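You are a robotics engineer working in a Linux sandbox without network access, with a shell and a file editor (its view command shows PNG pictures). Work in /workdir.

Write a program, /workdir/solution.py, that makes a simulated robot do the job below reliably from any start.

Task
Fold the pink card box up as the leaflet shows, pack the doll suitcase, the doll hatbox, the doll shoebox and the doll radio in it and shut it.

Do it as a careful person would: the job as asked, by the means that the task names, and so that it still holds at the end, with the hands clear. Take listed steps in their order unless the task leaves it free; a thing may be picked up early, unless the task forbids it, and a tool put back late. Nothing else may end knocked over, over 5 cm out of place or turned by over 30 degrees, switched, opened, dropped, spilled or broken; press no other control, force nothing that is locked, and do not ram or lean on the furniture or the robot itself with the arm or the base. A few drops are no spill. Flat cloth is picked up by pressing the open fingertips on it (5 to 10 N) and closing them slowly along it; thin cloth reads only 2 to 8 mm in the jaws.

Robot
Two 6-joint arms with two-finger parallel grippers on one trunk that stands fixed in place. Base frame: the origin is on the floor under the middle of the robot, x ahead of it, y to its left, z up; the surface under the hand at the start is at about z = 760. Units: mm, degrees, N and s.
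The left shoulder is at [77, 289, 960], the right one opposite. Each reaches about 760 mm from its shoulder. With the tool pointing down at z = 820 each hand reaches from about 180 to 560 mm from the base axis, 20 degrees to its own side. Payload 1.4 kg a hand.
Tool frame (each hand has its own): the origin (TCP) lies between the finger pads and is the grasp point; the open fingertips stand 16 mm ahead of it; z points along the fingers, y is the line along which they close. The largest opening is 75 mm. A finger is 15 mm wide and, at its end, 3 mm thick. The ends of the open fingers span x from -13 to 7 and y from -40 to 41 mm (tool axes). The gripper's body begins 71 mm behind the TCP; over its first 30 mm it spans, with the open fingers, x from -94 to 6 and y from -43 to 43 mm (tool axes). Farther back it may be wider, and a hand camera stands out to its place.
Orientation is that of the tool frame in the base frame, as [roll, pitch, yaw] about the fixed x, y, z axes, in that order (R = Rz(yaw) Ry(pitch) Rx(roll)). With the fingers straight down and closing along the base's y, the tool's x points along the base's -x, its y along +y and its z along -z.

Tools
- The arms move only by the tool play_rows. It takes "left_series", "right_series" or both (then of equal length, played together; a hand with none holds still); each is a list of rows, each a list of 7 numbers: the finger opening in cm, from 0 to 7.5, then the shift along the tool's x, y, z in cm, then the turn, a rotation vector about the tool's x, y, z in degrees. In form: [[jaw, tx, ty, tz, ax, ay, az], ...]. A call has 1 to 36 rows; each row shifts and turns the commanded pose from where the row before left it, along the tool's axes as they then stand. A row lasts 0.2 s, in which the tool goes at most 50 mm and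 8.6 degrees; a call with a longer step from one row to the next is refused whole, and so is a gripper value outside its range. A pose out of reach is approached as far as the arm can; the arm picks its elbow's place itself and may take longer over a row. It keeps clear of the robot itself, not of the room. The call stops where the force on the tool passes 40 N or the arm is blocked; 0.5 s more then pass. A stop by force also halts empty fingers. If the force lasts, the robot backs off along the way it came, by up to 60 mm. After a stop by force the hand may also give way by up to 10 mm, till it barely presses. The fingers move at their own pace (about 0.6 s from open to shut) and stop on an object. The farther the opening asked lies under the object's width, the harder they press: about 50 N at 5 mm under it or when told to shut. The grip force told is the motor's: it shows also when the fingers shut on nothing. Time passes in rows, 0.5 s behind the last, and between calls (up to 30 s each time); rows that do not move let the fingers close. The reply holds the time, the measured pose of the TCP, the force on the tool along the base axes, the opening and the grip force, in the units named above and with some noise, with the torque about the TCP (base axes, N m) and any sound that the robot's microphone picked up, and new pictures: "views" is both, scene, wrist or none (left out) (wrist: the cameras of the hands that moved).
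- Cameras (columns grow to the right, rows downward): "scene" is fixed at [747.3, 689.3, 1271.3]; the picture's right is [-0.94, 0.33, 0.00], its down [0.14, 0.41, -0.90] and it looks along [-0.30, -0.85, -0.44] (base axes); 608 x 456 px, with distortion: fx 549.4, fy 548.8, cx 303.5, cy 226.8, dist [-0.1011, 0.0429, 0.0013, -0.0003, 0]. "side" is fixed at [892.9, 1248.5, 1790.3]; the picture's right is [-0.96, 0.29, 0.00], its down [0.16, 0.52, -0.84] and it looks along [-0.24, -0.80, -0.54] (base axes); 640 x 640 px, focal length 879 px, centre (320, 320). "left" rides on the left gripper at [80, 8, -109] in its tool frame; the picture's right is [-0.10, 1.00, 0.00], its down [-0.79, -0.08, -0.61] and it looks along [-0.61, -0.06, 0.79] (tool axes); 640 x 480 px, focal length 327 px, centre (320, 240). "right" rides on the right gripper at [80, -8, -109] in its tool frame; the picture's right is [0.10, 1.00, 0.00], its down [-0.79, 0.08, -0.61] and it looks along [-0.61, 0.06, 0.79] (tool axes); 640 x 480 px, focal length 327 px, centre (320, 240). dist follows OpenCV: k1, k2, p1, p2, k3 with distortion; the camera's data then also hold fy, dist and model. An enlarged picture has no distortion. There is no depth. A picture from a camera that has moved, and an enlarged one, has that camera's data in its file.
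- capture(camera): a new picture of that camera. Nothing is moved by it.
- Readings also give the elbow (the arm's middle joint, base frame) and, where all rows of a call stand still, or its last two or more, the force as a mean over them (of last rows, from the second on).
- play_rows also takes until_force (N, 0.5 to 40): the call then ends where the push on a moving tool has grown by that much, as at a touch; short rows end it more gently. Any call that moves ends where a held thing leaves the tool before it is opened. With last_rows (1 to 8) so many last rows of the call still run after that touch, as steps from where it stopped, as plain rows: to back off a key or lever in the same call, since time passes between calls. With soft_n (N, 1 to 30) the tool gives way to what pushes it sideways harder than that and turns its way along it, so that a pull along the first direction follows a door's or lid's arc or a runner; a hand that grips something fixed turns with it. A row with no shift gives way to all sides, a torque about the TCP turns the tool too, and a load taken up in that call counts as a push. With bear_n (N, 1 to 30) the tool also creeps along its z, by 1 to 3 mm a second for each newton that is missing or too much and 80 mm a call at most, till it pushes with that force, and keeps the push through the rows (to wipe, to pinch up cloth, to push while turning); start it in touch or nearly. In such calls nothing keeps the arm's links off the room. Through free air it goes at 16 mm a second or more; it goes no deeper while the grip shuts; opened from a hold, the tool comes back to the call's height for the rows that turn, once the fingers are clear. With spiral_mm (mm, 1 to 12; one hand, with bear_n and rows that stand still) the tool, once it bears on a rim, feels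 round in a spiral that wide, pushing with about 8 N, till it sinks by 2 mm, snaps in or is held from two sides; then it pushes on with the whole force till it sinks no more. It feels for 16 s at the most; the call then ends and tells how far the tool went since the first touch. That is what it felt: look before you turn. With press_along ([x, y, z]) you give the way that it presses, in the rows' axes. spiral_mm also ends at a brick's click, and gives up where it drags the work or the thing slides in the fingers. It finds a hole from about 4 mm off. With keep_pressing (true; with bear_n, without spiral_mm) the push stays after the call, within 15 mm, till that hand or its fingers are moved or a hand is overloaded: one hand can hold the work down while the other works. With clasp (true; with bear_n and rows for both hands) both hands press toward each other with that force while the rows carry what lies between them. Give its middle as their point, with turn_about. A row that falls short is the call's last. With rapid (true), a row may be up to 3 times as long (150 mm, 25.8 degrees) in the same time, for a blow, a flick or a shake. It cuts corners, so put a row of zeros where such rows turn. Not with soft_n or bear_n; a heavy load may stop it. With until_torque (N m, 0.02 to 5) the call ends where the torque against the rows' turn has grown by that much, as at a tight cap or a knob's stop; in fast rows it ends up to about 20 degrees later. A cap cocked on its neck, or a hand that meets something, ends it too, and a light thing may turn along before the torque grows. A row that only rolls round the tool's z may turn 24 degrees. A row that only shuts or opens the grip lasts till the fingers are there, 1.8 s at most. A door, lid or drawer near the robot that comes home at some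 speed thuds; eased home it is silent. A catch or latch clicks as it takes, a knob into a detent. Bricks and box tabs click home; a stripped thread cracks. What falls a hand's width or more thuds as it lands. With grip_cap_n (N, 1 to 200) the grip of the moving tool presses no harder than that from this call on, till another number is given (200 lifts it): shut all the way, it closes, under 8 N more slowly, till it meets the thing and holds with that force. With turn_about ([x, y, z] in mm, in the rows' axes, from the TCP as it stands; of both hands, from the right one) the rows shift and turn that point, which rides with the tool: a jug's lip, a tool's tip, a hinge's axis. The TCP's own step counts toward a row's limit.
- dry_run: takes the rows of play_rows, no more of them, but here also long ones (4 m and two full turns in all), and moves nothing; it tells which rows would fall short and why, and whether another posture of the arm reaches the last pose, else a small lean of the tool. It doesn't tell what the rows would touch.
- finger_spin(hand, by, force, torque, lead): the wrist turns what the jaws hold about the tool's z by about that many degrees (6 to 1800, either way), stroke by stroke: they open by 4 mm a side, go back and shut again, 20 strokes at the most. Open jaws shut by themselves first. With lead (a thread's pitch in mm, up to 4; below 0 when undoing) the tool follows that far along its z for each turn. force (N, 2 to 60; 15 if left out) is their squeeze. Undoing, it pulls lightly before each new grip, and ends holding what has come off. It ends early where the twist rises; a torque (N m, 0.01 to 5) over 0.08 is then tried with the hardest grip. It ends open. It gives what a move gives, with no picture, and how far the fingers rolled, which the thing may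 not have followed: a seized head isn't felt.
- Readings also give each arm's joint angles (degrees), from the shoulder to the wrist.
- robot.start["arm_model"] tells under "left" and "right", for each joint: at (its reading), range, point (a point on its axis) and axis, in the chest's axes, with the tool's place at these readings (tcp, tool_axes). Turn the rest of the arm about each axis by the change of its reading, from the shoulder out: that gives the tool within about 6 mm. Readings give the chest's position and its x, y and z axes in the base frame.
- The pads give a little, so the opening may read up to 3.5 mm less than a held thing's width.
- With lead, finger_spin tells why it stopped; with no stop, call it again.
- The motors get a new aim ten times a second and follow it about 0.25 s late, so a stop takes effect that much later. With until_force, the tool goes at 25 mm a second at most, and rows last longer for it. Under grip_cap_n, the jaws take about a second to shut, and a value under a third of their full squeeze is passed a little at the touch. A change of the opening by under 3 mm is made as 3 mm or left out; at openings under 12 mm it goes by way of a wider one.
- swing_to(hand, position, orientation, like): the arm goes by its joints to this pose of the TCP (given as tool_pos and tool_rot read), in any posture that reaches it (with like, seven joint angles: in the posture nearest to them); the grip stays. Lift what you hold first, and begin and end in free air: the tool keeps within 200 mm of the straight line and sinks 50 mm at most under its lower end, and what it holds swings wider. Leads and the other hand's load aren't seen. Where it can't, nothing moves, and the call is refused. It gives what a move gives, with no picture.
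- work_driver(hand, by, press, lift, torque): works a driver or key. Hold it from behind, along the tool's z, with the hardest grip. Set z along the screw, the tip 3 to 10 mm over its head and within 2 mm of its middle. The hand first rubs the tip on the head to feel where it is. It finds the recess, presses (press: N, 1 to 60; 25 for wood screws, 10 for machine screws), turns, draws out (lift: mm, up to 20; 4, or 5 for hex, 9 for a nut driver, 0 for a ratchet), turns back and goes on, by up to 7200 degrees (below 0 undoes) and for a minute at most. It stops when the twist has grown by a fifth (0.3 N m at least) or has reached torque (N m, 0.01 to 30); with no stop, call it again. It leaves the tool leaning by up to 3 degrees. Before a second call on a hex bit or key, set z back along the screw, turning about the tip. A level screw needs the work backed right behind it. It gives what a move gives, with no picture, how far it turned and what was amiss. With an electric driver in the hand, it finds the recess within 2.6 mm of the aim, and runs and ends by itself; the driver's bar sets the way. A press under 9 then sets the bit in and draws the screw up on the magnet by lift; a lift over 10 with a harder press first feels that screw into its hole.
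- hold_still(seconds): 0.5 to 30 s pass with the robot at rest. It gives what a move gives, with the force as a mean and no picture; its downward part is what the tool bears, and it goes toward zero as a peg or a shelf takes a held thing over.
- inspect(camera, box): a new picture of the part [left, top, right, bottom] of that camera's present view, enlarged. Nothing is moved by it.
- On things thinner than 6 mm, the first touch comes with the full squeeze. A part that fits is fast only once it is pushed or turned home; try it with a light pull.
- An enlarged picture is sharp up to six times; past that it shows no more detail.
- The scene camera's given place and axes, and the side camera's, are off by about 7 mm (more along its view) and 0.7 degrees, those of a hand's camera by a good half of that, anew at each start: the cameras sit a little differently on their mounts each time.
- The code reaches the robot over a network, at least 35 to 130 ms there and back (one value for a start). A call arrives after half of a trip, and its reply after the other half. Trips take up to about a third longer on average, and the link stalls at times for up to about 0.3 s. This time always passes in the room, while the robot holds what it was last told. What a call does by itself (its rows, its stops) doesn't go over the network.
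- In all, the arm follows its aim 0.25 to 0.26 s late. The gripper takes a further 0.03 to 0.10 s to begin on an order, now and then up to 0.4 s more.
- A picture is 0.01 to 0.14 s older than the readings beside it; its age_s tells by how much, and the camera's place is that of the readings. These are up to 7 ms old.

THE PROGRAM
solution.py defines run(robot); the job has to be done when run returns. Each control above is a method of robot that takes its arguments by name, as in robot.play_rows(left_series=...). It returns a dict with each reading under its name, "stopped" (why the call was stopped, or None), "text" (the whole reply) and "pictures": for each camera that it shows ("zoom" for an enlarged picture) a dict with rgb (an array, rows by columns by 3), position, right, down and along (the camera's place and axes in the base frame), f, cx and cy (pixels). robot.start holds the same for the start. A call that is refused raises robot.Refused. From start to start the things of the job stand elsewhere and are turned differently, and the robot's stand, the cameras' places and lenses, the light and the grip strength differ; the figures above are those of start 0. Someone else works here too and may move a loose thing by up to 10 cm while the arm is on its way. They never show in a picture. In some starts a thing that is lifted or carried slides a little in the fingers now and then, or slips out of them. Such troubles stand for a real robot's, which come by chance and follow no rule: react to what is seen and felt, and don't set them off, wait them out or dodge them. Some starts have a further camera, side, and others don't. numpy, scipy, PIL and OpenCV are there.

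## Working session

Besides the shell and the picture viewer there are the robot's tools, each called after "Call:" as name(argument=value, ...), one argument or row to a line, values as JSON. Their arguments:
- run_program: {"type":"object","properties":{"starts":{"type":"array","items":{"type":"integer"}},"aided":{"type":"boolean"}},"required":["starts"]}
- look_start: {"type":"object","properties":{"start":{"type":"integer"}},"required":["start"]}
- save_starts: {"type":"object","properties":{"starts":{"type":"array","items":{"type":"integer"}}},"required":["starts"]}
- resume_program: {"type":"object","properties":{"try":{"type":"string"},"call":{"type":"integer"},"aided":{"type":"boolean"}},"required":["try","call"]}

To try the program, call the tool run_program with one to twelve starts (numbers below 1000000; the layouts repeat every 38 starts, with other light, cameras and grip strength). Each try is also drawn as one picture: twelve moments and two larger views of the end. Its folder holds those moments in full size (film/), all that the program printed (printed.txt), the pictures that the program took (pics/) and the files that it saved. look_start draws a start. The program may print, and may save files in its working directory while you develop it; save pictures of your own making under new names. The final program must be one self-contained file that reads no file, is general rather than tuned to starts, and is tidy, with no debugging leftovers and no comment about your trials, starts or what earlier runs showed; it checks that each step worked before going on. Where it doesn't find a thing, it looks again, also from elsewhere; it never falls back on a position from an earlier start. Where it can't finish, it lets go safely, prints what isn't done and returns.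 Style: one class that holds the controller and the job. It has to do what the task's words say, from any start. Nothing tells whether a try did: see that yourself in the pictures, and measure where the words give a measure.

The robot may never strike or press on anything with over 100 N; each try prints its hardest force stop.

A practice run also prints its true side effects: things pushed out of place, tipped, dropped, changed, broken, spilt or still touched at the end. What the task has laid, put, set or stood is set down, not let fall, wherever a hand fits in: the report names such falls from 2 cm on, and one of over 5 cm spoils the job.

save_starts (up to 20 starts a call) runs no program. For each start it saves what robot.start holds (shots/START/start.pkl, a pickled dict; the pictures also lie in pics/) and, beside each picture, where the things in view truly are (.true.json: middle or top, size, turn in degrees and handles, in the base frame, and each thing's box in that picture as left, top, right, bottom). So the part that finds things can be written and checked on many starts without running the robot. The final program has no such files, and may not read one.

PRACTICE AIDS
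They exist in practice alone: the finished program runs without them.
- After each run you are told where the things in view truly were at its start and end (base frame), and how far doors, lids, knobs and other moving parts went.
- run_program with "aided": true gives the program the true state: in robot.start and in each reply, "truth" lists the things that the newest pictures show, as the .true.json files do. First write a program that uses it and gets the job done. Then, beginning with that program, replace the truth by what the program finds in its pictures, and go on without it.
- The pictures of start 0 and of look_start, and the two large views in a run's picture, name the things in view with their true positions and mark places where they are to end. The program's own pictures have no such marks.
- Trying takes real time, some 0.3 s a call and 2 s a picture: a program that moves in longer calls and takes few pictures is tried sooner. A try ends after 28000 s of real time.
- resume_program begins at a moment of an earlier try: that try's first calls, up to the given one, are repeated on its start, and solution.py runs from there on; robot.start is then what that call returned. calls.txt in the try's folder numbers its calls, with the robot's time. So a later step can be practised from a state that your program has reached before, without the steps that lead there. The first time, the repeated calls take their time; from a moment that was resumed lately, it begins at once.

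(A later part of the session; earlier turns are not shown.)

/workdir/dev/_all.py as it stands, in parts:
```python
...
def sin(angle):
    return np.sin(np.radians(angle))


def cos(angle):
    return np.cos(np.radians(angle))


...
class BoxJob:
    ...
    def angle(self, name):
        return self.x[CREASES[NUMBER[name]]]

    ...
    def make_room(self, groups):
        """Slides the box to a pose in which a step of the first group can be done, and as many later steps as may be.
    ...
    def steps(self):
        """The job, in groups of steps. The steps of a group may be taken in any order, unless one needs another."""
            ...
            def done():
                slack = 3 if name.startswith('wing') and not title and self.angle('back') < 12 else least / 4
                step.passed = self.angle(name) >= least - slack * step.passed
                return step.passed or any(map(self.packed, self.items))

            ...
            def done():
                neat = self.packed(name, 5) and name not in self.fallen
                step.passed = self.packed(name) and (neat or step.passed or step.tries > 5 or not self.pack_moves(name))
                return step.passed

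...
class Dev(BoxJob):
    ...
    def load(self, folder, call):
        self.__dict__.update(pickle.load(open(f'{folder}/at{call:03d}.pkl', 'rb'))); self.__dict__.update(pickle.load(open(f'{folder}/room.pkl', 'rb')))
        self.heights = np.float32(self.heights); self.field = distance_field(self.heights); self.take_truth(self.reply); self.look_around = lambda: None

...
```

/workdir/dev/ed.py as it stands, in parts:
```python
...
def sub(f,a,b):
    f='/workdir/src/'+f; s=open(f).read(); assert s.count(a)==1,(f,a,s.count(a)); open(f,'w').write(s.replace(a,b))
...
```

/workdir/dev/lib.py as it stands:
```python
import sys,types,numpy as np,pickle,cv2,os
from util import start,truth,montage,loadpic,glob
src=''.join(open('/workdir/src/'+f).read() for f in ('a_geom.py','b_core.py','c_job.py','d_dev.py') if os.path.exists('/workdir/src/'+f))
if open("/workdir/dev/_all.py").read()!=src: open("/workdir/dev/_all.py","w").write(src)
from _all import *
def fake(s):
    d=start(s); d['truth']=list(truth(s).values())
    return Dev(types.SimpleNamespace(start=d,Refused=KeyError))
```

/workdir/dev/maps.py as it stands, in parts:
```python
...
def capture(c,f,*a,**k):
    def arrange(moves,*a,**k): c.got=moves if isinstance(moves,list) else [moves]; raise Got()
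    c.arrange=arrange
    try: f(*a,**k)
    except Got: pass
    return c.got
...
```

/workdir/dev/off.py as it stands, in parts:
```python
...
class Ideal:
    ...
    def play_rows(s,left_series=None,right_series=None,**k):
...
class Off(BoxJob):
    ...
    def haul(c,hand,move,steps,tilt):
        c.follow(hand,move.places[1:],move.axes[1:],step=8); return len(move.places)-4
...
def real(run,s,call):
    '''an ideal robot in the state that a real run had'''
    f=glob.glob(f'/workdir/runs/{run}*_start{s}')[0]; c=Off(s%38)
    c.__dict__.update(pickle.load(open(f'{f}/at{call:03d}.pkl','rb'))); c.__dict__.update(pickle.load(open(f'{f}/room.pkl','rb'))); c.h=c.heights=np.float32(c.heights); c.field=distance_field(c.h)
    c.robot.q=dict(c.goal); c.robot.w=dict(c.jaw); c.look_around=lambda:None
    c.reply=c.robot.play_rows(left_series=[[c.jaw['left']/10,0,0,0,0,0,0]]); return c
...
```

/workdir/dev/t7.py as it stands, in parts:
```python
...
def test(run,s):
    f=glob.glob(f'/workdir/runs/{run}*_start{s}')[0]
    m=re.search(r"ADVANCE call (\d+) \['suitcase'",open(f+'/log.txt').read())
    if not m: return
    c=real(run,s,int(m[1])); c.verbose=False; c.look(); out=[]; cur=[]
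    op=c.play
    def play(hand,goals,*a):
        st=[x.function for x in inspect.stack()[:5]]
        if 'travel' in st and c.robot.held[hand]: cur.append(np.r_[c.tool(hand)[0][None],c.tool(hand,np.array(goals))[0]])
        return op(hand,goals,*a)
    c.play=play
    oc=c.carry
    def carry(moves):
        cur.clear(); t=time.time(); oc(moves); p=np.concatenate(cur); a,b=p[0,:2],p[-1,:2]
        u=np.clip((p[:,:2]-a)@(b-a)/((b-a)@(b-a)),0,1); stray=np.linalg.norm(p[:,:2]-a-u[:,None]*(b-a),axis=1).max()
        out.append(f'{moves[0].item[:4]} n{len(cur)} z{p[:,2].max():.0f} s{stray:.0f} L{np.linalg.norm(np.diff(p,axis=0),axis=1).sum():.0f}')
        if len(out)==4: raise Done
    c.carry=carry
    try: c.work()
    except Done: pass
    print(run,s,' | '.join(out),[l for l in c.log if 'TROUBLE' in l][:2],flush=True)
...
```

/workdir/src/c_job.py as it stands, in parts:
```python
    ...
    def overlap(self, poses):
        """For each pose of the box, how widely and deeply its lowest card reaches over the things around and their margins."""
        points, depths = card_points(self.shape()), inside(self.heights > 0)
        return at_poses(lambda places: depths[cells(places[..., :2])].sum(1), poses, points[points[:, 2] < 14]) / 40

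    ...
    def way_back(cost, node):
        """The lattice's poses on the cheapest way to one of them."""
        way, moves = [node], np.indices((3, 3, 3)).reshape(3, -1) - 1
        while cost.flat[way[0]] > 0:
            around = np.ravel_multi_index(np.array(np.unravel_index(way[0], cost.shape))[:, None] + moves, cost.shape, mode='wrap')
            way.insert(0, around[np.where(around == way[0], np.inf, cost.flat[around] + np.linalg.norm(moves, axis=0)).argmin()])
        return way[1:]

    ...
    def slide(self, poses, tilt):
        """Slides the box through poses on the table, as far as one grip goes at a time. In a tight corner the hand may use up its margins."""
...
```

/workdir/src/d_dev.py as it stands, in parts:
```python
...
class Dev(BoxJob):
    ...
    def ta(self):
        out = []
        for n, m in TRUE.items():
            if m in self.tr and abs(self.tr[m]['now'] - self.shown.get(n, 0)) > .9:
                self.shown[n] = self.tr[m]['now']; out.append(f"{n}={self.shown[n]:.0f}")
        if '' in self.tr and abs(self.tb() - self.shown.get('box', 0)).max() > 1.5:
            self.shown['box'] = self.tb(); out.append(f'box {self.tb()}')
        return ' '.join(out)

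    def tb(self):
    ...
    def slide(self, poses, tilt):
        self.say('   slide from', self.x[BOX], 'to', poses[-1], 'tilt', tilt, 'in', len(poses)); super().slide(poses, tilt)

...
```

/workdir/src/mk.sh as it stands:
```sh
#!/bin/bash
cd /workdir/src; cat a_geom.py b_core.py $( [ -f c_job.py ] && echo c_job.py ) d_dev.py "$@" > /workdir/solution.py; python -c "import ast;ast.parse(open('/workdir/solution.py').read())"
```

```bash
cd /workdir; sed -n 1,140p solution.py
```

```text
"""Folds the pink card box, packs the four doll things in it and shuts it.

Lengths are in mm, angles in degrees. The box frame has its origin on the table under the middle of the
box's bottom, x to the box's right, y toward its lid and z up.
"""
import re
from contextlib import suppress
from copy import copy
from functools import lru_cache, reduce
from itertools import permutations, product
from types import SimpleNamespace

import cv2
import numpy as np
from scipy import ndimage
from scipy.spatial.transform import Rotation

TABLE = 760.0
X, Y, Z = np.eye(3)


def turn(vector):
    """Rotation matrices of rotation vectors."""
    vector = np.asarray(vector, float)
    return Rotation.from_rotvec(vector.reshape(-1, 3), degrees=True).as_matrix().reshape(vector.shape + (3,))


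def about(axis, angle):
    """Rotation matrices of angles about one axis."""
    cross = np.cross(np.eye(3), axis)
    return np.eye(3) + np.multiply.outer(sin(angle), cross) + np.multiply.outer(1 - cos(angle), cross @ cross)


def turn_of(matrix):
    return Rotation.from_matrix(matrix).as_rotvec(degrees=True)


def apply(matrix, vector):
    return (matrix @ np.asarray(vector, float)[..., None])[..., 0]


def unit(vector):
    return vector / np.maximum(np.linalg.norm(vector, axis=-1, keepdims=True), 1e-9)


def sin(angle):
    return np.sin(np.radians(angle))


def cos(angle):
    return np.cos(np.radians(angle))


def atan2(y, x):
    return np.degrees(np.arctan2(y, x))


def acos(value):
    return np.degrees(np.arccos(np.clip(value, -1, 1)))


def varied(move, **changes):
    return SimpleNamespace(**vars(move) | changes)


def variant(move, number):
    """One of a move's variants."""
    return varied(move, **{name: value[number] for name, value in vars(move).items()
                           if isinstance(value, np.ndarray) and len(value) == len(move.merit)})


# ---------------------------------------------------------------- the arms

SIDE = {'left': 1, 'right': -1}
OTHER = {'left': 'right', 'right': 'left'}
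LIMITS = np.array([[-148, 173], [-88, 118], [2, 175], [-88, 88], [2, 178], [-118, 118.]])
FLANGE = np.array([[0, 0, 1], [0, 1, 0], [-1, 0, 0.]])
DOWN = np.diag([-1., 1, -1])
UPPER, FORE, WRIST, HAND = 264.0, 252.24, 74.0, np.array([44, 0, 166.3])
FORE_BEND, TIP = 13.76, np.array([.75, 0, 15.5])
STIFFNESS = np.array([80, 80, 80, 10, 10, 10.])  # N m for a radian
GIVE = 195  # how far the tool may be sent beyond what it touches before the arm counts as blocked
MOUNT = {hand: (np.array([[-.0976 * s, .9952, 0], [-.787, -.0772 * s, -.6122], [-.6093, -.0597 * s, .7907]]).T,
                np.array([80, 7.8 * s, -109.4])) for hand, s in SIDE.items()}


def arm_foot(hand):
    return np.array([60, 300. * SIDE[hand], 960])


def chain(hand, q):
    """The tool's place and axes, and a point on and the direction of each joint's axis."""
    q, s = np.asarray(q, float), SIDE[hand]
    plane = about(Z, -s * q[..., 0])
    out, across = plane[..., 0], plane[..., 1]
    slope = q[..., 1] + q[..., 2] - 90
    pitch = slope + q[..., 3]
    points = [arm_foot(hand) + 0 * out]
    for length, dip in ((20, 0 * slope), (UPPER, q[..., 1] - 90), (FORE, slope - FORE_BEND), (WRIST, pitch)):
        points.append(points[-1] + length * (cos(dip)[..., None] * out - sin(dip)[..., None] * Z))
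    wrist = plane @ about(Y, pitch)
    axes = wrist @ about(Z, s * (q[..., 4] - 90)) @ about(X, -s * q[..., 5]) @ FLANGE
    directions = [-s * plane[..., 2], across, across, across, s * wrist[..., 2], -s * axes[..., 2]]
    return points[-1] + axes @ HAND, axes, np.stack(points + points[-1:], -2), np.stack(directions, -2)


def forward(hand, q):
    return chain(hand, q)[:2]


def inverse(hand, place, axes):
    """Joint angles for tool poses, and how far they stay inside the arm's reach and limits."""
    s = SIDE[hand]
    wrist = place - axes @ HAND - arm_foot(hand)
    far = np.hypot(wrist[..., 0], wrist[..., 1])
    east, north = wrist[..., :1] / far[..., None], wrist[..., 1:2] / far[..., None]
    out, across, up = east * axes[..., 0, :] + north * axes[..., 1, :], east * axes[..., 1, :] - north * axes[..., 0, :], axes[..., 2, :]
    level = np.hypot(out[..., 2], up[..., 2]) + 1e-9
    ahead, down = out[..., 2] / level, -up[..., 2] / level
    r, z = far - 20 - WRIST * ahead, wrist[..., 2] + WRIST * down
    span = np.minimum(np.hypot(r, z), UPPER + FORE - 2)
    elbow = 180 + FORE_BEND - acos((UPPER ** 2 + FORE ** 2 - span ** 2) / (2 * UPPER * FORE))
    shoulder = 90 - atan2(z, r) - acos((UPPER ** 2 + span ** 2 - FORE ** 2) / (2 * UPPER * span))
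    roll = atan2(across[..., 0] / level, -down * out[..., 0] - ahead * up[..., 0])
    q = np.stack([-s * atan2(wrist[..., 1], wrist[..., 0]), shoulder, elbow, atan2(down, ahead) - shoulder - elbow + 90,
                  90 + s * atan2(across[..., 2], level), -s * roll], -1)
    return q, np.minimum(joint_room(q), UPPER + FORE - np.hypot(r, z))


def jacobian(hand, q, point):
    """Metres that a point of the tool goes for a radian of each joint."""
    _, _, points, directions = chain(hand, q)
    return np.cross(directions, point - points) / 1000


def shift_by(hand, q, change):
    """How far a change of the joints takes the tool."""
    return np.linalg.norm(forward(hand, q + change)[0] - forward(hand, q)[0], axis=-1)
```

```bash
cd /workdir; cat > solution.py <<'E'
import numpy as np
def run(robot):
    for cam in ('side', 'scene', 'right'):
        r = robot.capture(camera=cam)
    r = robot.inspect(camera='scene', box=[150, 120, 450, 345])
    seen = {}
    for cam in ('side', 'scene', 'right'):
        for t in robot.capture(camera=cam).get('truth', []): seen[t['name']] = t
    for n, t in seen.items():
        if 'pink' in n or 'tie' in n:
            print(n, {k: v for k, v in t.items() if k in ('centre', 'yaw', 'tilt', 'now', 'size')})
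    print(r['right_tool_pos'], r['right_tool_rot'], r['right_contact_force'])
E
```

```text
(no output)
```

Call:
resume_program(
  try="094_start413",
  call=816,
  aided=true,
)

```text
start 413: the program crashed; ended at 1113 s after 7 calls; force stops 0; side effects: gift right side is still touched; picture: runs/096_start413/film.png
truly, at the start (base frame, mm): pink card box middle [340.0, -101.0, 761.0], turned -162.0 degrees; doll suitcase middle [494.0, 196.0, 773.0], turned -100.0 degrees; pink card box inside top [341.0, -102.0, 763.0], turned -162.0 degrees; doll hatbox middle [475.0, 107.0, 773.0], turned -104.0 degrees; doll shoebox middle [577.0, 175.0, 773.0], turned -111.0 degrees; doll radio middle [554.0, 86.0, 772.0], turned -98.0 degrees; pink card box front wall middle [311.0, -10.0, 761.0], turned to -0.0 degrees (shut 90.0, open 0.0); pink card box right front ear middle [196.0, -45.0, 761.0], turned to -0.0 degrees (shut 90.0, open 0.0); pink card box right side middle [226.0, -138.0, 761.0], turned to 0.0 degrees (shut 90.0, open 0.0); pink card box wall top middle [303.0, 16.0, 761.0], turned to -0.0 degrees (shut 90.0, open 0.0); pink card box inner wall middle [294.0, 42.0, 761.0], turned to 0.0 degrees (shut 90.0, open 0.0); pink card box right back ear middle [255.0, -228.0, 761.0], turned to 0.0 degrees (shut 90.0, open 0.0); pink card box back wall middle [370.0, -192.0, 761.0], turned to -0.0 degrees (shut 90.0, open 0.0); pink card box left front ear middle [425.0, 29.0, 761.0], turned to -0.0 degrees (shut 90.0, open 0.0); pink card box left side middle [455.0, -64.0, 761.0], turned to 0.0 degrees (shut 90.0, open 0.0); pink card box left back ear middle [484.0, -155.0, 761.0], turned to 0.0 degrees (shut 90.0, open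 0.0)
truly, at the end (base frame, mm): pink card box middle [330.0, -269.0, 762.0], turned -23.0 degrees; doll suitcase middle [494.0, 196.0, 773.0], turned -100.0 degrees; pink card box inside top [330.0, -267.0, 763.0], turned -23.0 degrees; doll hatbox middle [475.0, 107.0, 773.0], turned -104.0 degrees; doll shoebox middle [577.0, 175.0, 773.0], turned -111.0 degrees; doll radio middle [554.0, 86.0, 772.0], turned -98.0 degrees; pink card box right side middle [418.0, -306.0, 786.0], turned to 91.0 degrees (shut 90.0, open 0.0); pink card box right back ear middle [419.0, -234.0, 785.0], turned to 92.0 degrees (shut 90.0, open 0.0); pink card box right front ear middle [365.0, -358.0, 785.0], turned to 89.6 degrees (shut 90.0, open 0.0); pink card box inner wall middle [304.0, -328.0, 787.0], turned to 98.7 degrees (shut 90.0, open 0.0); pink card box wall top middle [303.0, -332.0, 810.0], turned to 80.3 degrees (shut 90.0, open 0.0); pink card box back wall middle [367.0, -180.0, 762.0], turned to -0.5 degrees (shut 90.0, open 0.0); pink card box front wall middle [302.0, -335.0, 786.0], turned to 89.5 degrees (shut 90.0, open 0.0); pink card box left back ear middle [292.0, -180.0, 785.0], turned to 92.4 degrees (shut 90.0, open 0.0); pink card box right lid wing middle [487.0, -130.0, 780.0], turned to 94.8 degrees (shut 90.0, open 0.0); pink card box left front ear middle [241.0, -305.0, 785.0], turned to 89.6 degrees (shut 90.0, open 0.0)
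truly, parts that move: pink card box front wall turns from 90 (shut) to 0 (open) degrees: -0 at the start, -0 to 91 on the way, 89.5 at the end; pink card box right front ear turns from 90 (shut) to 0 (open) degrees: -0 at the start, -66.7 to 172 on the way, 89.6 at the end; pink card box right side turns from 90 (shut) to 0 (open) degrees: 0 at the start, 0 to 157.2 on the way, 91 at the end; pink card box wall top turns from 90 (shut) to 0 (open) degrees: -0 at the start, -0 to 98.2 on the way, 80.3 at the end; pink card box inner wall turns from 90 (shut) to 0 (open) degrees: 0 at the start, 0 to 110.1 on the way, 98.7 at the end; pink card box right back ear turns from 90 (shut) to 0 (open) degrees: 0 at the start, -56.9 to 172 on the way, 92 at the end; pink card box back wall turns from 90 (shut) to 0 (open) degrees: -0 at the start, -1.3 to 13.5 on the way, -0.5 at the end; pink card box left front ear turns from 90 (shut) to 0 (open) degrees: -0 at the start, -78.9 to 172 on the way, 89.6 at the end
pink card box {'centre': [330.0, -269.0, 762.0], 'size': [193.0, 143.0, 3.0], 'yaw': -23.0, 'tilt': 0}
pink card box inside {'size': [166.0, 106.0], 'yaw': -23.0}
pink card box right side {'centre': [418.0, -306.0, 786.0], 'now': 91.0}
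pink card box right back ear {'centre': [419.0, -234.0, 785.0], 'now': 92.0}
pink card box right front ear {'centre': [365.0, -358.0, 785.0], 'now': 89.6}
pink card box inner wall {'centre': [304.0, -328.0, 787.0], 'now': 98.7}
pink card box wall top {'centre': [303.0, -332.0, 810.0], 'now': 80.3}
pink card box back wall {'centre': [367.0, -180.0, 762.0], 'now': -0.5}
pink card box front wall {'centre': [302.0, -335.0, 786.0], 'now': 89.5}
pink card box left back ear {'centre': [292.0, -180.0, 785.0], 'now': 92.4}
pink card box right lid wing {'centre': [487.0, -130.0, 780.0], 'now': 94.8}
pink card box left front ear {'centre': [241.0, -305.0, 785.0], 'now': 89.6}
Traceback (most recent call last):
  File "solution.py", line 12, in run
    print(r['right_tool_pos'], r['right_tool_rot'], r['right_contact_force'])
          ~^^^^^^^^^^^^^^^^^^
KeyError: 'right_tool_pos'
```

```bash
cd /workdir; cp dev/final_094.py solution.py
```

```text
(no output)
```

```bash
cd /workdir; cmp solution.py dev/final_094.py && echo restored; cd dev; python - <<'E'
from util import *
from scipy.spatial.transform import Rotation as Ro
np.set_printoptions(precision=1,suppress=True)
R0=None
for n in (857,860,863,866,869,872,875,878,881):
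    p=json.load(open(f'/workdir/runs/094_start413/pics/{n}_right.json'))
    R=np.array([p['right'],p['down'],p['along']]).T
    up=R.T@[0,0,1]
    if R0 is None: R0=up
    tcp=np.array(p['position'])+R@np.array([[.0976,.9952,0],[-.787,.0772,-.6122],[-.6093,.0597,.7907]])@-np.array([80,-7.8,-109.4])
    print(n,tcp,'tilt change',round(np.degrees(np.arccos(np.clip(up@R0/np.linalg.norm(up)/np.linalg.norm(R0),-1,1))),1), np.degrees(np.cross(R0,up)))
E
cd ..; sed -n '/    def grip(self/,/    def ajar_moves/p;/    def lead(self/,/    def grip(self/p;/    def clamp(self/,/    def travel/p;/    def follow(self/,/    def leans/p' solution.py | cut -c1-170
```

```text
restored
857 [ 516.  -183.6  793.7] tilt change 0.0 [0. 0. 0.]
860 [ 517.5 -186.8  804.7] tilt change 6.7 [6.6 0.8 0.6]
863 [ 474.6 -248.8  801.1] tilt change 6.1 [ 6.1 -0.2 -0.2]
866 [ 423.  -290.3  801.3] tilt change 5.5 [ 5.4 -0.3 -0.4]
869 [ 374.9 -320.   802.2] tilt change 4.8 [ 4.7 -0.4 -0.4]
872 [ 310.3 -331.6  804.3] tilt change 3.9 [3.9 0.1 0. ]
875 [ 284.5 -263.8  804. ] tilt change 3.1 [3.  0.7 0.6]
878 [ 274.2 -200.2  804. ] tilt change 4.1 [3.4 1.7 1.4]
881 [ 286.2 -156.8  805.3] tilt change 4.6 [3.5 2.4 1.9]
    def clamp(self, hand, jaw, force=200):
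        """Moves the fingers alone, and gives the opening that they come to."""
        for _ in range(3):
            if self.send(hand, [[float(jaw) / 10, 0, 0, 0, 0, 0, 0]] * 2, grip_cap_n=force):
                break
        return self.opening(hand)

    def travel(self, hand, way, jaw):
    def follow(self, hand, places, axes=None, jaws=None, forces=0., tip=(0, 0, 15), step=4):
        """Leads the tool through poses of the box frame, while a point of it pushes with these forces."""
        places = np.reshape(places, (-1, 3))
        last = (*self.tool(hand, self.goal[hand]), self.jaw[hand], self.force[hand])
        keys = zip(places, np.broadcast_to(last[1] if axes is None else axes, (len(places), 3, 3)),
                   np.broadcast_to(last[2] if jaws is None else jaws, len(places)), np.broadcast_to(forces, places.shape))
        path = []
        for key in keys:
            swing = turn_of(key[1] @ last[1].T)
            length = max(np.linalg.norm(key[0] - last[0]), 1.5 * np.linalg.norm(swing), abs(key[2] - last[2]) / 2)
            for u in np.linspace(0, 1, int(max(length / step, np.linalg.norm(key[3] - last[3]) / 4)) + 2)[1:]:
                path.append([turn(u * swing) @ last[1] if i == 1 else last[i] + u * (key[i] - last[i]) for i in range(4)])
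            last = key
        places, axes, jaws, forces = map(np.array, zip(*path))
        goals = self.joints(hand, places, axes)[0]
        extra = self.push(hand, goals, forces, tip)
        self.play(hand, goals, jaws, extra * GIVE / np.maximum(shift_by(hand, goals, extra), GIVE)[:, None])
        self.force[hand] = forces[-1]

    def leans(self, most=60, count=6000):
    def lead(self, hand, places, forces, tip, jaws=None, offset=0):
        """Leads the tool through places against a load that is only roughly known. Gives the offset that it took."""
        axes = self.tool(hand, self.goal[hand])[1]
        for k, (place, force) in enumerate(zip(places, forces)):
            for _ in range(3):
                self.follow(hand, place + offset, jaws=None if jaws is None else jaws[k], forces=force, tip=tip, step=3)
                miss = place + axes @ tip - self.point(hand, tip)
                offset = offset + .8 * np.clip(miss, -10, 10)
                if np.linalg.norm(miss) < (3 if k == len(places) - 1 else 8):
                    break
        return offset

    def grip(self, name, shapes, slant=55, opening=36, pivot=False, count=2500, **more):
    def grip(self, name, shapes, slant=55, opening=36, pivot=False, count=2500, **more):
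        """A move in which the fingers come over a wall's edge, take it by its faces and go with it through these shapes.
        With pivot, the wall may do some of its turning between the pads."""
        (ends, inward), k, side = GRIPS[name], NUMBER[name], self.random.choice([-1., 1.], count)
        slants, share = self.random.uniform(-slant, slant, count), self.random.random(count)
        y, z = np.outer(side, Z), apply(about(Z, slants), inward)
        axes, shapes = np.stack([np.cross(y, z), y, z], -1), [self.shape()] * 2 + shapes
        turns, shifts = np.array([s[0][k] for s in shapes]), np.array([s[1][k] for s in shapes])
        places = (ends[0] + np.outer(share, np.subtract(ends[1], ends[0])))[:, None] - np.eye(len(shapes))[0, :, None] * 45 * z[:, None]
        slip = pivot * self.random.random(count)
        swings = turn(np.multiply.outer(-slip, turn_of(turns @ turns[0].T))) @ turns if pivot else turns
        return SimpleNamespace(places=apply(turns, places) + shifts, axes=swings @ axes[:, None], shapes=shapes,
                               jaws=[opening] * 2 + [3] * (len(shapes) - 2), merit=-.06 * abs(slants) - 2 * abs(share - .5) - 3 * slip,
                               touch=(), skip=(name, 'top', 'inner', 'earL', 'earR') if name == 'front' else (name,), **more)

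    def take(self, hand, move, force=200):
        self.follow(hand, move.places[1], move.axes[1], step=7)
        return self.clamp(hand, 0, force)

    def let_go(self, hand, opening=36, way=45):
        place, axes = self.tool(hand, self.goal[hand])
        self.clamp(hand, opening)
        self.follow(hand, place - way * axes[:, 2], step=8)

    def ajar_moves(self, name, tries):
```

```bash
cd /workdir; cat > dev/probe_tilt.py <<'E'
import numpy as np
from scipy.spatial.transform import Rotation as Ro
def run(robot):
    def show(tag, r):
        seen = {}
        for cam in ('side', 'scene', 'right'):
            for t in robot.capture(camera=cam).get('truth', []): seen[t['name'].replace('pink card box', '').strip()] = t
        print(tag, 'tcp', r['right_tool_pos'], 'F', r['right_contact_force'], 'tilt', seen[''].get('tilt'), [(n, seen[n]['centre'][2], seen[n].get('now')) for n in ('', 'front wall', 'back wall', 'lid', 'lid flap') if n in seen])
        return seen
    r = robot.hold_still(seconds=.5)
    box = show('0', r)['']
    a = np.radians(box['yaw']); x, y = np.array([np.cos(a), np.sin(a), 0]), np.array([-np.sin(a), np.cos(a), 0])
    edge = np.array(box['centre']) - 72 * y
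    for k in range(1, 6):
        R = Ro.from_euler('xyz', r['right_tool_rot'], degrees=True).as_matrix()
        r = robot.play_rows(right_series=[[0, 0, 0, 0, *map(float, R.T @ x)]] * 3, turn_about=(R.T @ (edge - r['right_tool_pos'])).tolist())
        show(3 * k, r)
    r = robot.hold_still(seconds=10)
    show('later', r)
E
cp dev/probe_tilt.py solution.py
```

```text
(no output)
```

Call:
resume_program(
  try="094_start413",
  call=816,
  aided=true,
)

```text
start 413: the program ran to its end; ended at 1132 s after 28 calls; force stops 0; side effects: gift right side is still touched; picture: runs/097_start413/film.png
truly, at the start (base frame, mm): pink card box middle [340.0, -101.0, 761.0], turned -162.0 degrees; doll suitcase middle [494.0, 196.0, 773.0], turned -100.0 degrees; pink card box inside top [341.0, -102.0, 763.0], turned -162.0 degrees; doll hatbox middle [475.0, 107.0, 773.0], turned -104.0 degrees; doll shoebox middle [577.0, 175.0, 773.0], turned -111.0 degrees; doll radio middle [554.0, 86.0, 772.0], turned -98.0 degrees; pink card box front wall middle [311.0, -10.0, 761.0], turned to -0.0 degrees (shut 90.0, open 0.0); pink card box right front ear middle [196.0, -45.0, 761.0], turned to -0.0 degrees (shut 90.0, open 0.0); pink card box right side middle [226.0, -138.0, 761.0], turned to 0.0 degrees (shut 90.0, open 0.0); pink card box wall top middle [303.0, 16.0, 761.0], turned to -0.0 degrees (shut 90.0, open 0.0); pink card box inner wall middle [294.0, 42.0, 761.0], turned to 0.0 degrees (shut 90.0, open 0.0); pink card box right back ear middle [255.0, -228.0, 761.0], turned to 0.0 degrees (shut 90.0, open 0.0); pink card box back wall middle [370.0, -192.0, 761.0], turned to -0.0 degrees (shut 90.0, open 0.0); pink card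 box left front ear middle [425.0, 29.0, 761.0], turned to -0.0 degrees (shut 90.0, open 0.0); pink card box left side middle [455.0, -64.0, 761.0], turned to 0.0 degrees (shut 90.0, open 0.0); pink card box left back ear middle [484.0, -155.0, 761.0], turned to 0.0 degrees (shut 90.0, open 0.0)
truly, at the end (base frame, mm): pink card box middle [329.0, -275.0, 780.0], turned -23.0 degrees; doll suitcase middle [494.0, 196.0, 773.0], turned -100.0 degrees; pink card box inside top [329.0, -274.0, 782.0], turned -23.0 degrees; doll hatbox middle [475.0, 107.0, 773.0], turned -104.0 degrees; doll shoebox middle [577.0, 175.0, 773.0], turned -111.0 degrees; doll radio middle [554.0, 86.0, 772.0], turned -98.0 degrees; pink card box right side middle [414.0, -319.0, 804.0], turned to 91.0 degrees (shut 90.0, open 0.0); pink card box right back ear middle [416.0, -248.0, 820.0], turned to 92.0 degrees (shut 90.0, open 0.0); pink card box inner wall middle [301.0, -338.0, 789.0], turned to 98.7 degrees (shut 90.0, open 0.0); pink card box wall top middle [297.0, -347.0, 810.0], turned to 80.3 degrees (shut 90.0, open 0.0); pink card box back wall middle [366.0, -190.0, 803.0], turned to -0.7 degrees (shut 90.0, open 0.0); pink card box left back ear middle [289.0, -193.0, 819.0], turned to 92.4 degrees (shut 90.0, open 0.0); pink card box right lid wing middle [483.0, -146.0, 843.0], turned to 94.8 degrees (shut 90.0, open 0.0); pink card box left side middle [238.0, -242.0, 804.0], turned to 91.0 degrees (shut 90.0, open 0.0); pink card box lid middle [401.0, -109.0, 825.0], turned to 0.1 degrees (shut 90.0, open 0.0); red dress doll left leg middle [278.0, -474.0, 837.0], turned to 25.0 degrees (shut 0.0, open 90.0)
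truly, parts that move: pink card box front wall turns from 90 (shut) to 0 (open) degrees: -0 at the start, -0 to -0 on the way, -0 at the end; pink card box right front ear turns from 90 (shut) to 0 (open) degrees: -0 at the start, -0 to -0 on the way, -0 at the end; pink card box right side turns from 90 (shut) to 0 (open) degrees: 0 at the start, 0 to 91 on the way, 91 at the end; pink card box wall top turns from 90 (shut) to 0 (open) degrees: -0 at the start, -0 to 80.3 on the way, 80.3 at the end; pink card box inner wall turns from 90 (shut) to 0 (open) degrees: 0 at the start, 0 to 98.7 on the way, 98.7 at the end; pink card box right back ear turns from 90 (shut) to 0 (open) degrees: 0 at the start, 0 to 92 on the way, 92 at the end; pink card box back wall turns from 90 (shut) to 0 (open) degrees: -0 at the start, -0.7 to -0 on the way, -0.7 at the end; pink card box left front ear turns from 90 (shut) to 0 (open) degrees: -0 at the start, -0 to -0 on the way, -0 at the end
0 tcp [423.4, -291.4, 800.4] F [2.7, 0.0, -1.2] tilt 0 [('', 762.0, None), ('back wall', 762.0, -0.5), ('lid', 762.0, 0.2)]
3 tcp [422.0, -295.3, 805.1] F [1.0, 0.0, -0.1] tilt 3 [('', 765.0, None), ('back wall', 769.0, -0.7), ('lid', 772.0, 0.1)]
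6 tcp [421.1, -299.0, 809.3] F [1.8, 0.0, -1.2] tilt 5 [('', 769.0, None), ('back wall', 778.0, -0.7), ('lid', 786.0, 0.1)]
9 tcp [419.7, -301.4, 814.0] F [1.8, -0.2, 0.1] tilt 8 [('', 773.0, None), ('back wall', 787.0, -0.7), ('lid', 799.0, 0.1)]
12 tcp [419.1, -304.5, 817.4] F [1.0, -0.4, -0.9] tilt 11 [('', 776.0, None), ('back wall', 795.0, -0.7), ('lid', 812.0, 0.1)]
15 tcp [418.7, -306.4, 821.7] F [3.0, 0.0, -0.7] tilt 14 [('', 780.0, None), ('back wall', 803.0, -0.7), ('lid', 825.0, 0.1)]
later tcp [418.7, -306.7, 822.0] F [1.6, 0.2, -0.7] tilt 14 [('', 780.0, None), ('back wall', 803.0, -0.7), ('lid', 825.0, 0.1)]
```

```bash
cd /workdir; cp dev/final_094.py solution.py
```

```text
(no output)
```

```bash
cd /workdir; cat dev/ed.py; cat dev/off.py | head -50; cat src/e19.py; grep -n -B1 -A14 "def make_room" src/c_job.py | cut -c1-170; grep -l "tilt 7" runs/08[3-9]*/log.txt runs/090*/log.txt 2>/dev/null | wc -l; nproc
```

```text
import re
def sub(f,a,b):
    f='/workdir/src/'+f; s=open(f).read(); assert s.count(a)==1,(f,a,s.count(a)); open(f,'w').write(s.replace(a,b))
def body(f,name,new):
    f='/workdir/src/'+f; s=open(f).read(); m=re.search(r'    def '+name+r'\(.*?(?=\n    (?:def |@|# ---)|\Z)',s,re.S); open(f,'w').write(s[:m.start()]+new.strip('\n')+'\n'+s[m.end():])
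"""offline dry run: ideal robot, no physics"""
from lib import *
import _all,sys,time,inspect,traceback
class Ideal:
    Refused=KeyError
    def __init__(s,st):
        s.start=st; s.q={h:np.array(st[h+'_joint angles'])[[0,1,3,4,5,6]] for h in SIDE}; s.w={h:75. for h in SIDE}; s.n=0; s.t=0; s.held={h:0 for h in SIDE}
    def dry_run(s,**k): return {"text":"every row is in reach"}
    def play_rows(s,left_series=None,right_series=None,**k):
        r={'stopped':None,'text':''}; s.n+=1; s.t+=.6+.2*len(left_series or right_series)
        for h,rows in (('left',left_series),('right',right_series)):
            for row in rows or []:
                if row[0]*10>s.held[h]: s.held[h]=0
                s.w[h]=max(row[0]*10,s.held[h])
            s.q[h]=s.c.pending.get(h,s.c.goal[h])
            r[h+'_joint angles']=np.insert(s.q[h],2,0); r[h+'_grip_width']=s.w[h]; r[h+'_contact_force']=[0,0,0]
        return r
class Off(BoxJob):
    verbose=True
    def __init__(c,s):
        d=start(s); r=Ideal(d); super().__init__(r); r.c=c; c.s=s; c.log=[]
        t=truth(s)['pink card box']; c.x[BOX]=[*t['centre'][:2],t['yaw']]
        h,c.table,c.items=pickle.load(open(f'/workdir/dev/real/{s}.pkl' if os.path.exists(f'/workdir/dev/real/{s}.pkl') else f'/workdir/dev/maps/{s}.pkl','rb')); c.field=distance_field(h); c.h=c.heights=h; c.home=np.mean([p[:2] for p in c.items.values()],0)
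        c.t0=time.time()
    def say(c,*a):
        c.log.append(' '.join(map(str,a)))
        if c.verbose: print(*a,flush=True)
    def trace(c,*a):
        if a[0]=='STEP': c.step=a[1]
    def look_around(c):
        for h in SIDE: c.goal[h]=PARK; c.aim[h]=forward(h,PARK); c.robot.q[h]=PARK
        c.reply=c.robot.play_rows(left_series=[[7.5,0,0,0,0,0,0]])
    def look(c,**e):
        c.x[CREASES]=c.angles(**e); c.robot.t+=1
        if e: c.say(f'  {c.step}', 'ok', c.last, f't={c.robot.t:.0f} real {time.time()-c.t0:.0f}')
        if 'inner' in e: c.clicks=2
        if c.clicks>1: c.x[CREASES]=c.angles(**SEATED)
    def update(c,*a): return 1,[]
    def snapshots(c): return []
    def haul(c,hand,move,steps,tilt):
        c.follow(hand,move.places[1:],move.axes[1:],step=8); return len(move.places)-4
    def lid_seen(c): return 84 if inspect.stack()[1].function=='shut_lid' else 64
    def choose(c,moves):
        r=super().choose(moves); c.last=r[0]; return r
    def spot(c,*a,**k): return True
    pending={}
    def play(c,hand,goals,*a):
        c.pending={hand:np.reshape(goals,(-1,6))[-1]}; super().play(hand,goals,*a); c.pending={}
    def clamp(c,hand,jaw,force=200):
        f=inspect.stack()[1].frame.f_locals


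def run(robot):
    Dev(robot).go()
894-
895:    def make_room(self, groups):
896-        """Slides the box to a pose in which a step of the first group can be done, and as many later steps as may be.
897-        Tilted on its front edge, its lid clears low things. Where room is short, the margins around these are trimmed."""
898-        self.unpin()
899-        tilt = 7 * (self.angle('front') > 70)
900-        for stride, trim, breadth in ((18., 0, 3000), (18., 0, 12000), (9., 0, 12000), (8., 4, 12000), (5., 4, 12000), (5., 5, 12000), (10., 6, 12000)):
901-            self.field = distance_field(self.heights * ((self.heights > 12) | (inside(self.heights > 0) > CELL * trim)))
902-            poses, cost = self.ways(stride, tilt)
903-            node = self.best_place(groups, poses, cost, stride, breadth)
904-            if node is not None:
905-                return self.slide(poses[self.way_back(cost, node)], tilt)
906-        raise Trouble('the box has no place where the arms reach it')
907-
908-    def best_place(self, groups, poses, cost, stride, breadth):
909-        """The pose of a lattice in which the most steps can be done in a row, if there is one."""
34
2
```

```bash
cd /workdir/dev; mkdir -p old21; cp ../src/{a_geom,b_core,c_job,d_dev}.py old21/; python - <<'E'
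from ed import sub
sub('c_job.py','''        Tilted on its front edge, its lid clears low things. Where room is short, the margins around these are trimmed."""''',
'''        Tilted on its front edge, its lid clears low things; to pass over one the hand tilts twice as far, as the joints'
        play takes up some degrees. Where room is short, the margins around these things are trimmed."""''')
sub('c_job.py','''                return self.slide(poses[self.way_back(cost, node)], tilt)''',
'''                way = poses[self.way_back(cost, node)]
                return self.slide(way, 2 * tilt if self.overlap(way).any() else tilt)''')
E
cat offall.sh; sed -n '50,100p' off.py | cut -c1-200; ls real | tr '\n' ' '
```

```text
#!/bin/bash
export OMP_NUM_THREADS=1 OPENBLAS_NUM_THREADS=1
python -c "import lib"
for s in ${@:-$(seq 0 37)}; do echo $s; done | xargs -P2 -I{} sh -c 'python off.py {} > /tmp/off{}.txt 2>&1'
        f=inspect.stack()[1].frame.f_locals
        if jaw==0 and hasattr(f.get('move'),'width'): c.robot.held[hand]=f['move'].width
        return super().clamp(hand,jaw,force)
    def rake(c,moves):
        m=moves[0]; p=c.items[m.item].copy(); super().rake(moves); c.items[m.item]=p+np.r_[m.way,0]; c.say('  rake ok',m.item,c.last)
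    def carry(c,moves):
        super().carry(moves); c.say('  carried',moves[0].item,c.last, f't={c.robot.t:.0f} real {time.time()-c.t0:.0f}')
    def slide(c,poses,tilt):
        c.say("  slide from",c.x[BOX],"to",poses[-1],"tilt",tilt,'in',len(poses),f'real {time.time()-c.t0:.0f}'); super().slide(poses,tilt)
    def advance(c,groups):
        try: super().advance(groups)
        except Trouble as e: c.say('  TROUBLE',[s.name for s in groups[0]],e); c.nt=getattr(c,'nt',0)+1
        if getattr(c,'nt',0)>2: raise GivenUp('too many troubles')
def setang(c,**k): c.x[CREASES]=c.angles(**k)
def why(c):
    """print why variants fail"""
    def options(hand, move, count):
        r=BoxJob.options(c,hand,move,count)
        q,room=c.joints(hand,move.places,move.axes); ok=np.nonzero(room.min(1)>5)[0][:60]
        print('  opt',hand,len(r[0]),'reach',(room.min(1)>5).sum(),'/',len(room), 'best',r[2][:1])
        if len(r[0])<12 and len(ok):
            for k,(jaw,shape) in enumerate(zip(move.jaws,move.shapes)):
                g=c.gaps(hand,q[ok,k],jaw,shape,skip=('arm',*move.skip))
                bad={n:(round(float(v.max()),1),round(float((v>(-3 if n in move.touch else 1.5)).mean()),2)) for n,v in g.items() if (v>(-3 if n in move.touch else 1.5)).mean()<.5}
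                if bad: print('     key',k,bad)
        elif len(ok)==0: print('     room per key',room.max(0).round(0))
        return r
    c.options=options
def draw(c,extra=()):
    im=cv2.applyColorMap(np.uint8(np.clip(c.h/330,0,1)*255),cv2.COLORMAP_TURBO)[...,::-1].copy(); im[c.table>0]=90; im[:36,73:247]//=2
    im=cv2.resize(im,None,fx=3,fy=3,interpolation=cv2.INTER_NEAREST)
    px=lambda p:np.int32(((p[...,:2]-CORNER[:2])/CELL*3+1)[...,::-1])
    for pose,col in [(c.x[BOX],(255,150,170)),*[(e,(0,255,0)) for e in extra]]:
        fr=c.shape()
        for k,n in enumerate(NAMES):
            o=PANELS[n][3]@fr[0][k][:,:2].T+fr[1][k]; cv2.polylines(im,[px(in_room(np.array([pose]),o)[0])],True,col,1)
    for n,p in c.items.items(): cv2.polylines(im,[px(item_points(n,p))],True,(255,255,0),1)
    for h in SIDE: cv2.circle(im,px(arm_foot(h)).tolist(),5,(255,0,0),-1)
    im=im[570:0:-1,780:90:-1].copy(); cv2.putText(im,str(c.s),(2,22),0,.8,(255,255,255)); return im
def real(run,s,call):
    '''an ideal robot in the state that a real run had'''
    f=glob.glob(f'/workdir/runs/{run}*_start{s}')[0]; c=Off(s%38)
    c.__dict__.update(pickle.load(open(f'{f}/at{call:03d}.pkl','rb'))); c.__dict__.update(pickle.load(open(f'{f}/room.pkl','rb'))); c.h=c.heights=np.float32(c.heights); c.field=distance_field(c.h)
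    c.robot.q=dict(c.goal); c.robot.w=dict(c.jaw); c.look_around=lambda:None
    c.reply=c.robot.play_rows(left_series=[[c.jaw['left']/10,0,0,0,0,0,0]]); return c
def whyway(c):
    def bring(ends,margin=10):
        try: return BoxJob.bring(c,ends,margin)
        except Trouble:
            for h,(q,j) in ends.items():
                for tag,qq,jj in (('start',c.reading(h),c.jaw[h]),('end',q,j)):
12.pkl 17.pkl 22.pkl 23.pkl 28.pkl 3.pkl 7.pkl 9.pkl 
```

```bash
cd /workdir/dev; cat > t10.py <<'E'
import sys,re,glob,time
from off import *
cases=[]
for f in sorted(glob.glob('/workdir/runs/08[39]_start*/log.txt'),reverse=True):
    call=None
    for l in open(f):
        m=re.match(r'ADVANCE call (\d+)',l)
        if m: call=int(m[1])
        if 'slide from' in l and 'tilt 7' in l: cases.append((f.split('/')[-2][:3],int(f.split('start')[1].split('/')[0]),call))
t0=time.time()
for run,s,call in cases[int(sys.argv[1])::2]:
    if time.time()-t0>330: break
    try:
        c=real(run,s,call); c.verbose=False
        if c.angle('back')>12: continue
        got=[]; c.slide=lambda p,t: got.append((p,t,c.field))
        groups=[[st for st in g if not st.done()] for g in c.steps()]; groups=[g for g in groups if g]
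        names=[st.name for g in groups for st in g]
        groups=[part for g in groups for later in (False,True) if (part:=[st for st in g if (st.needs in names)==later])]
        c.make_room(groups); way,tilt,field=got[0]; out=[]
        for t in ((7,14) if tilt>7 else ()):
            d=real(run,s,call); d.verbose=False; d.field=field; n=[]; haul=d.haul
            d.haul=lambda *a: n.append(haul(*a)) or n[-1]
            try: d.slide(way,t); out.append((t,n))
            except Trouble as e: out.append((t,n,str(e)))
        print(run,s,call,'len',len(way),'tilt',tilt,'overlap',c.overlap(way).max().round(1),out,flush=True)
    except Exception as e: print(run,s,call,'ERR',repr(e),flush=True)
E
export OMP_NUM_THREADS=1 OPENBLAS_NUM_THREADS=1; python -c "import lib"; (timeout 450 python t10.py 0 > /tmp/a0.txt 2>&1 &  timeout 450 python t10.py 1 > /tmp/a1.txt 2>&1; wait); cat /tmp/a0.txt /tmp/a1.txt | cut -c1-170
```

```text
089 258 592 len 11 tilt 7 overlap 0.0 []
089 258 908 len 4 tilt 7 overlap 0.0 []
089 258 1085 len 7 tilt 7 overlap 0.0 []
089 250 625 len 11 tilt 14 overlap 0.4 [(7, [7, 4]), (14, [6, 5])]
089 249 987 len 2 tilt 7 overlap 0.0 []
089 249 1219 len 7 tilt 7 overlap 0.0 []
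089 248 1042 len 4 tilt 14 overlap 2.0 [(7, [], 'no hand can slide the box on'), (14, [], 'no hand can slide the box on')]
089 248 1061 len 9 tilt 14 overlap 0.8 [(7, [], 'no hand can slide the box on'), (14, [], 'no hand can slide the box on')]
089 248 1069 len 9 tilt 14 overlap 1.0 [(7, [], 'no hand can slide the box on'), (14, [], 'no hand can slide the box on')]
089 248 1077 len 9 tilt 14 overlap 1.0 [(7, [], 'no hand can slide the box on'), (14, [], 'no hand can slide the box on')]
089 248 1085 len 9 tilt 14 overlap 1.1 [(7, [], 'no hand can slide the box on'), (14, [], 'no hand can slide the box on')]
089 248 1093 len 9 tilt 14 overlap 1.1 [(7, [], 'no hand can slide the box on'), (14, [], 'no hand can slide the box on')]
089 248 1101 len 9 tilt 14 overlap 1.1 [(7, [], 'no hand can slide the box on'), (14, [], 'no hand can slide the box on')]
089 248 1109 len 9 tilt 14 overlap 1.0 [(7, [], 'no hand can slide the box on'), (14, [], 'no hand can slide the box on')]
089 248 1117 len 9 tilt 14 overlap 1.1 [(7, [], 'no hand can slide the box on'), (14, [], 'no hand can slide the box on')]
089 247 764 len 17 tilt 7 overlap 0.0 []
089 243 622 len 17 tilt 7 overlap 0.0 []
089 243 871 len 2 tilt 7 overlap 0.0 []
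089 240 580 len 17 tilt 7 overlap 0.0 []
089 240 893 len 8 tilt 7 overlap 0.0 []
089 239 817 len 5 tilt 7 overlap 0.0 []
089 239 996 len 1 tilt 7 overlap 0.0 []
089 239 1174 len 23 tilt 14 overlap 8.9 [(7, [7, 16]), (14, [6, 17])]
089 237 770 len 18 tilt 14 overlap 7.2 [(7, [18]), (14, [17, 1])]
083 75 946 len 21 tilt 14 overlap 7.0 [(7, [8, 13]), (14, [7, 14])]
083 74 838 len 10 tilt 7 overlap 0.0 []
083 72 785 len 20 tilt 14 overlap 0.4 [(7, [19, 1]), (14, [15, 5])]
089 258 802 len 10 tilt 7 overlap 0.0 []
089 258 966 len 1 tilt 7 overlap 0.0 []
089 250 870 len 11 tilt 7 overlap 0.0 []
089 249 790 len 22 tilt 14 overlap 9.4 [(7, [17, 5]), (14, [16, 6])]
089 249 1077 len 21 tilt 14 overlap 8.2 [(7, [5, 16]), (14, [5, 16])]
089 249 1250 len 4 tilt 7 overlap 0.0 []
089 248 877 len 12 tilt 7 overlap 0.0 []
089 248 1057 len 9 tilt 14 overlap 1.0 [(7, [], 'no hand can slide the box on'), (14, [], 'no hand can slide the box on')]
089 248 1065 len 9 tilt 14 overlap 0.8 [(7, [], 'no hand can slide the box on'), (14, [], 'no hand can slide the box on')]
089 248 1073 len 9 tilt 14 overlap 1.0 [(7, [], 'no hand can slide the box on'), (14, [], 'no hand can slide the box on')]
089 248 1081 len 9 tilt 14 overlap 1.1 [(7, [], 'no hand can slide the box on'), (14, [], 'no hand can slide the box on')]
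089 248 1089 len 9 tilt 14 overlap 1.1 [(7, [], 'no hand can slide the box on'), (14, [], 'no hand can slide the box on')]
089 248 1097 len 9 tilt 14 overlap 1.1 [(7, [], 'no hand can slide the box on'), (14, [], 'no hand can slide the box on')]
089 248 1105 len 9 tilt 14 overlap 1.1 [(7, [], 'no hand can slide the box on'), (14, [], 'no hand can slide the box on')]
089 248 1113 len 9 tilt 14 overlap 1.0 [(7, [], 'no hand can slide the box on'), (14, [], 'no hand can slide the box on')]
089 247 637 len 5 tilt 7 overlap 0.0 []
089 247 952 len 14 tilt 7 overlap 0.0 []
089 243 816 len 19 tilt 14 overlap 0.2 [(7, [19]), (14, [7, 12])]
089 240 802 len 19 tilt 14 overlap 0.2 [(7, [11, 8]), (14, [5, 14])]
089 239 743 len 4 tilt 14 overlap 0.2 [(7, [4]), (14, [4])]
089 239 958 len 2 tilt 14 overlap 0.8 [(7, [2]), (14, [2])]
089 239 1065 len 14 tilt 14 overlap 9.6 [(7, [10, 4]), (14, [8, 6])]
089 237 960 len 18 tilt 14 overlap 1.1 [(7, [18]), (14, [7, 11])]
083 75 714 len 20 tilt 14 overlap 10.0 [(7, [14, 6]), (14, [14, 6])]
083 74 931 len 11 tilt 7 overlap 0.0 []
083 72 957 len 18 tilt 7 overlap 0.0 []
083 72 1019 len 4 tilt 7 overlap 0.0 []
083 71 702 len 15 tilt 14 overlap 8.9 [(7, [15]), (14, [15])]
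083 71 903 len 2 tilt 7 overlap 0.0 []
083 71 959 len 1 tilt 7 overlap 0.0 []
083 70 817 len 18 tilt 14 overlap 0.2 [(7, [17, 1]), (14, [4, 14])]
083 69 635 len 18 tilt 14 overlap 0.4 [(7, [15, 3]), (14, [15, 3])]
083 68 947 len 18 tilt 14 overlap 0.4 [(7, [18]), (14, [9, 9])]
083 67 848 len 11 tilt 7 overlap 0.0 []
```

```bash
cd /workdir/dev; python - <<'E'
from ed import sub
sub('c_job.py','2 * tilt if self.overlap(way).any() else tilt','2 * tilt if self.overlap(way).max() > .5 else tilt')
sub('d_dev.py','''        return ' '.join(out)
''','''        if '' in self.tr and self.tr[''].get('tilt', 0) != self.shown.get('tilt', 0):
            self.shown['tilt'] = self.tr[''].get('tilt', 0); out.append(f"TILT {self.shown['tilt']}")
        for n, t in self.tr.items():
            if 'twist tie' in n and abs(np.r_[t['centre'], t['yaw']] - self.shown.get('tie', 0)).max() > 2:
                self.shown['tie'] = np.r_[t['centre'], t['yaw']]; out.append(f"TIE {self.shown['tie']}")
        return ' '.join(out)
''')
sub('d_dev.py',"""'tilt', tilt, 'in', len(poses)); super()""","""'tilt', tilt, 'in', len(poses), 'overlap', self.overlap(poses)); super()""")
E
cd ../src; ./mk.sh e19.py
```

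```text
(no output)
```

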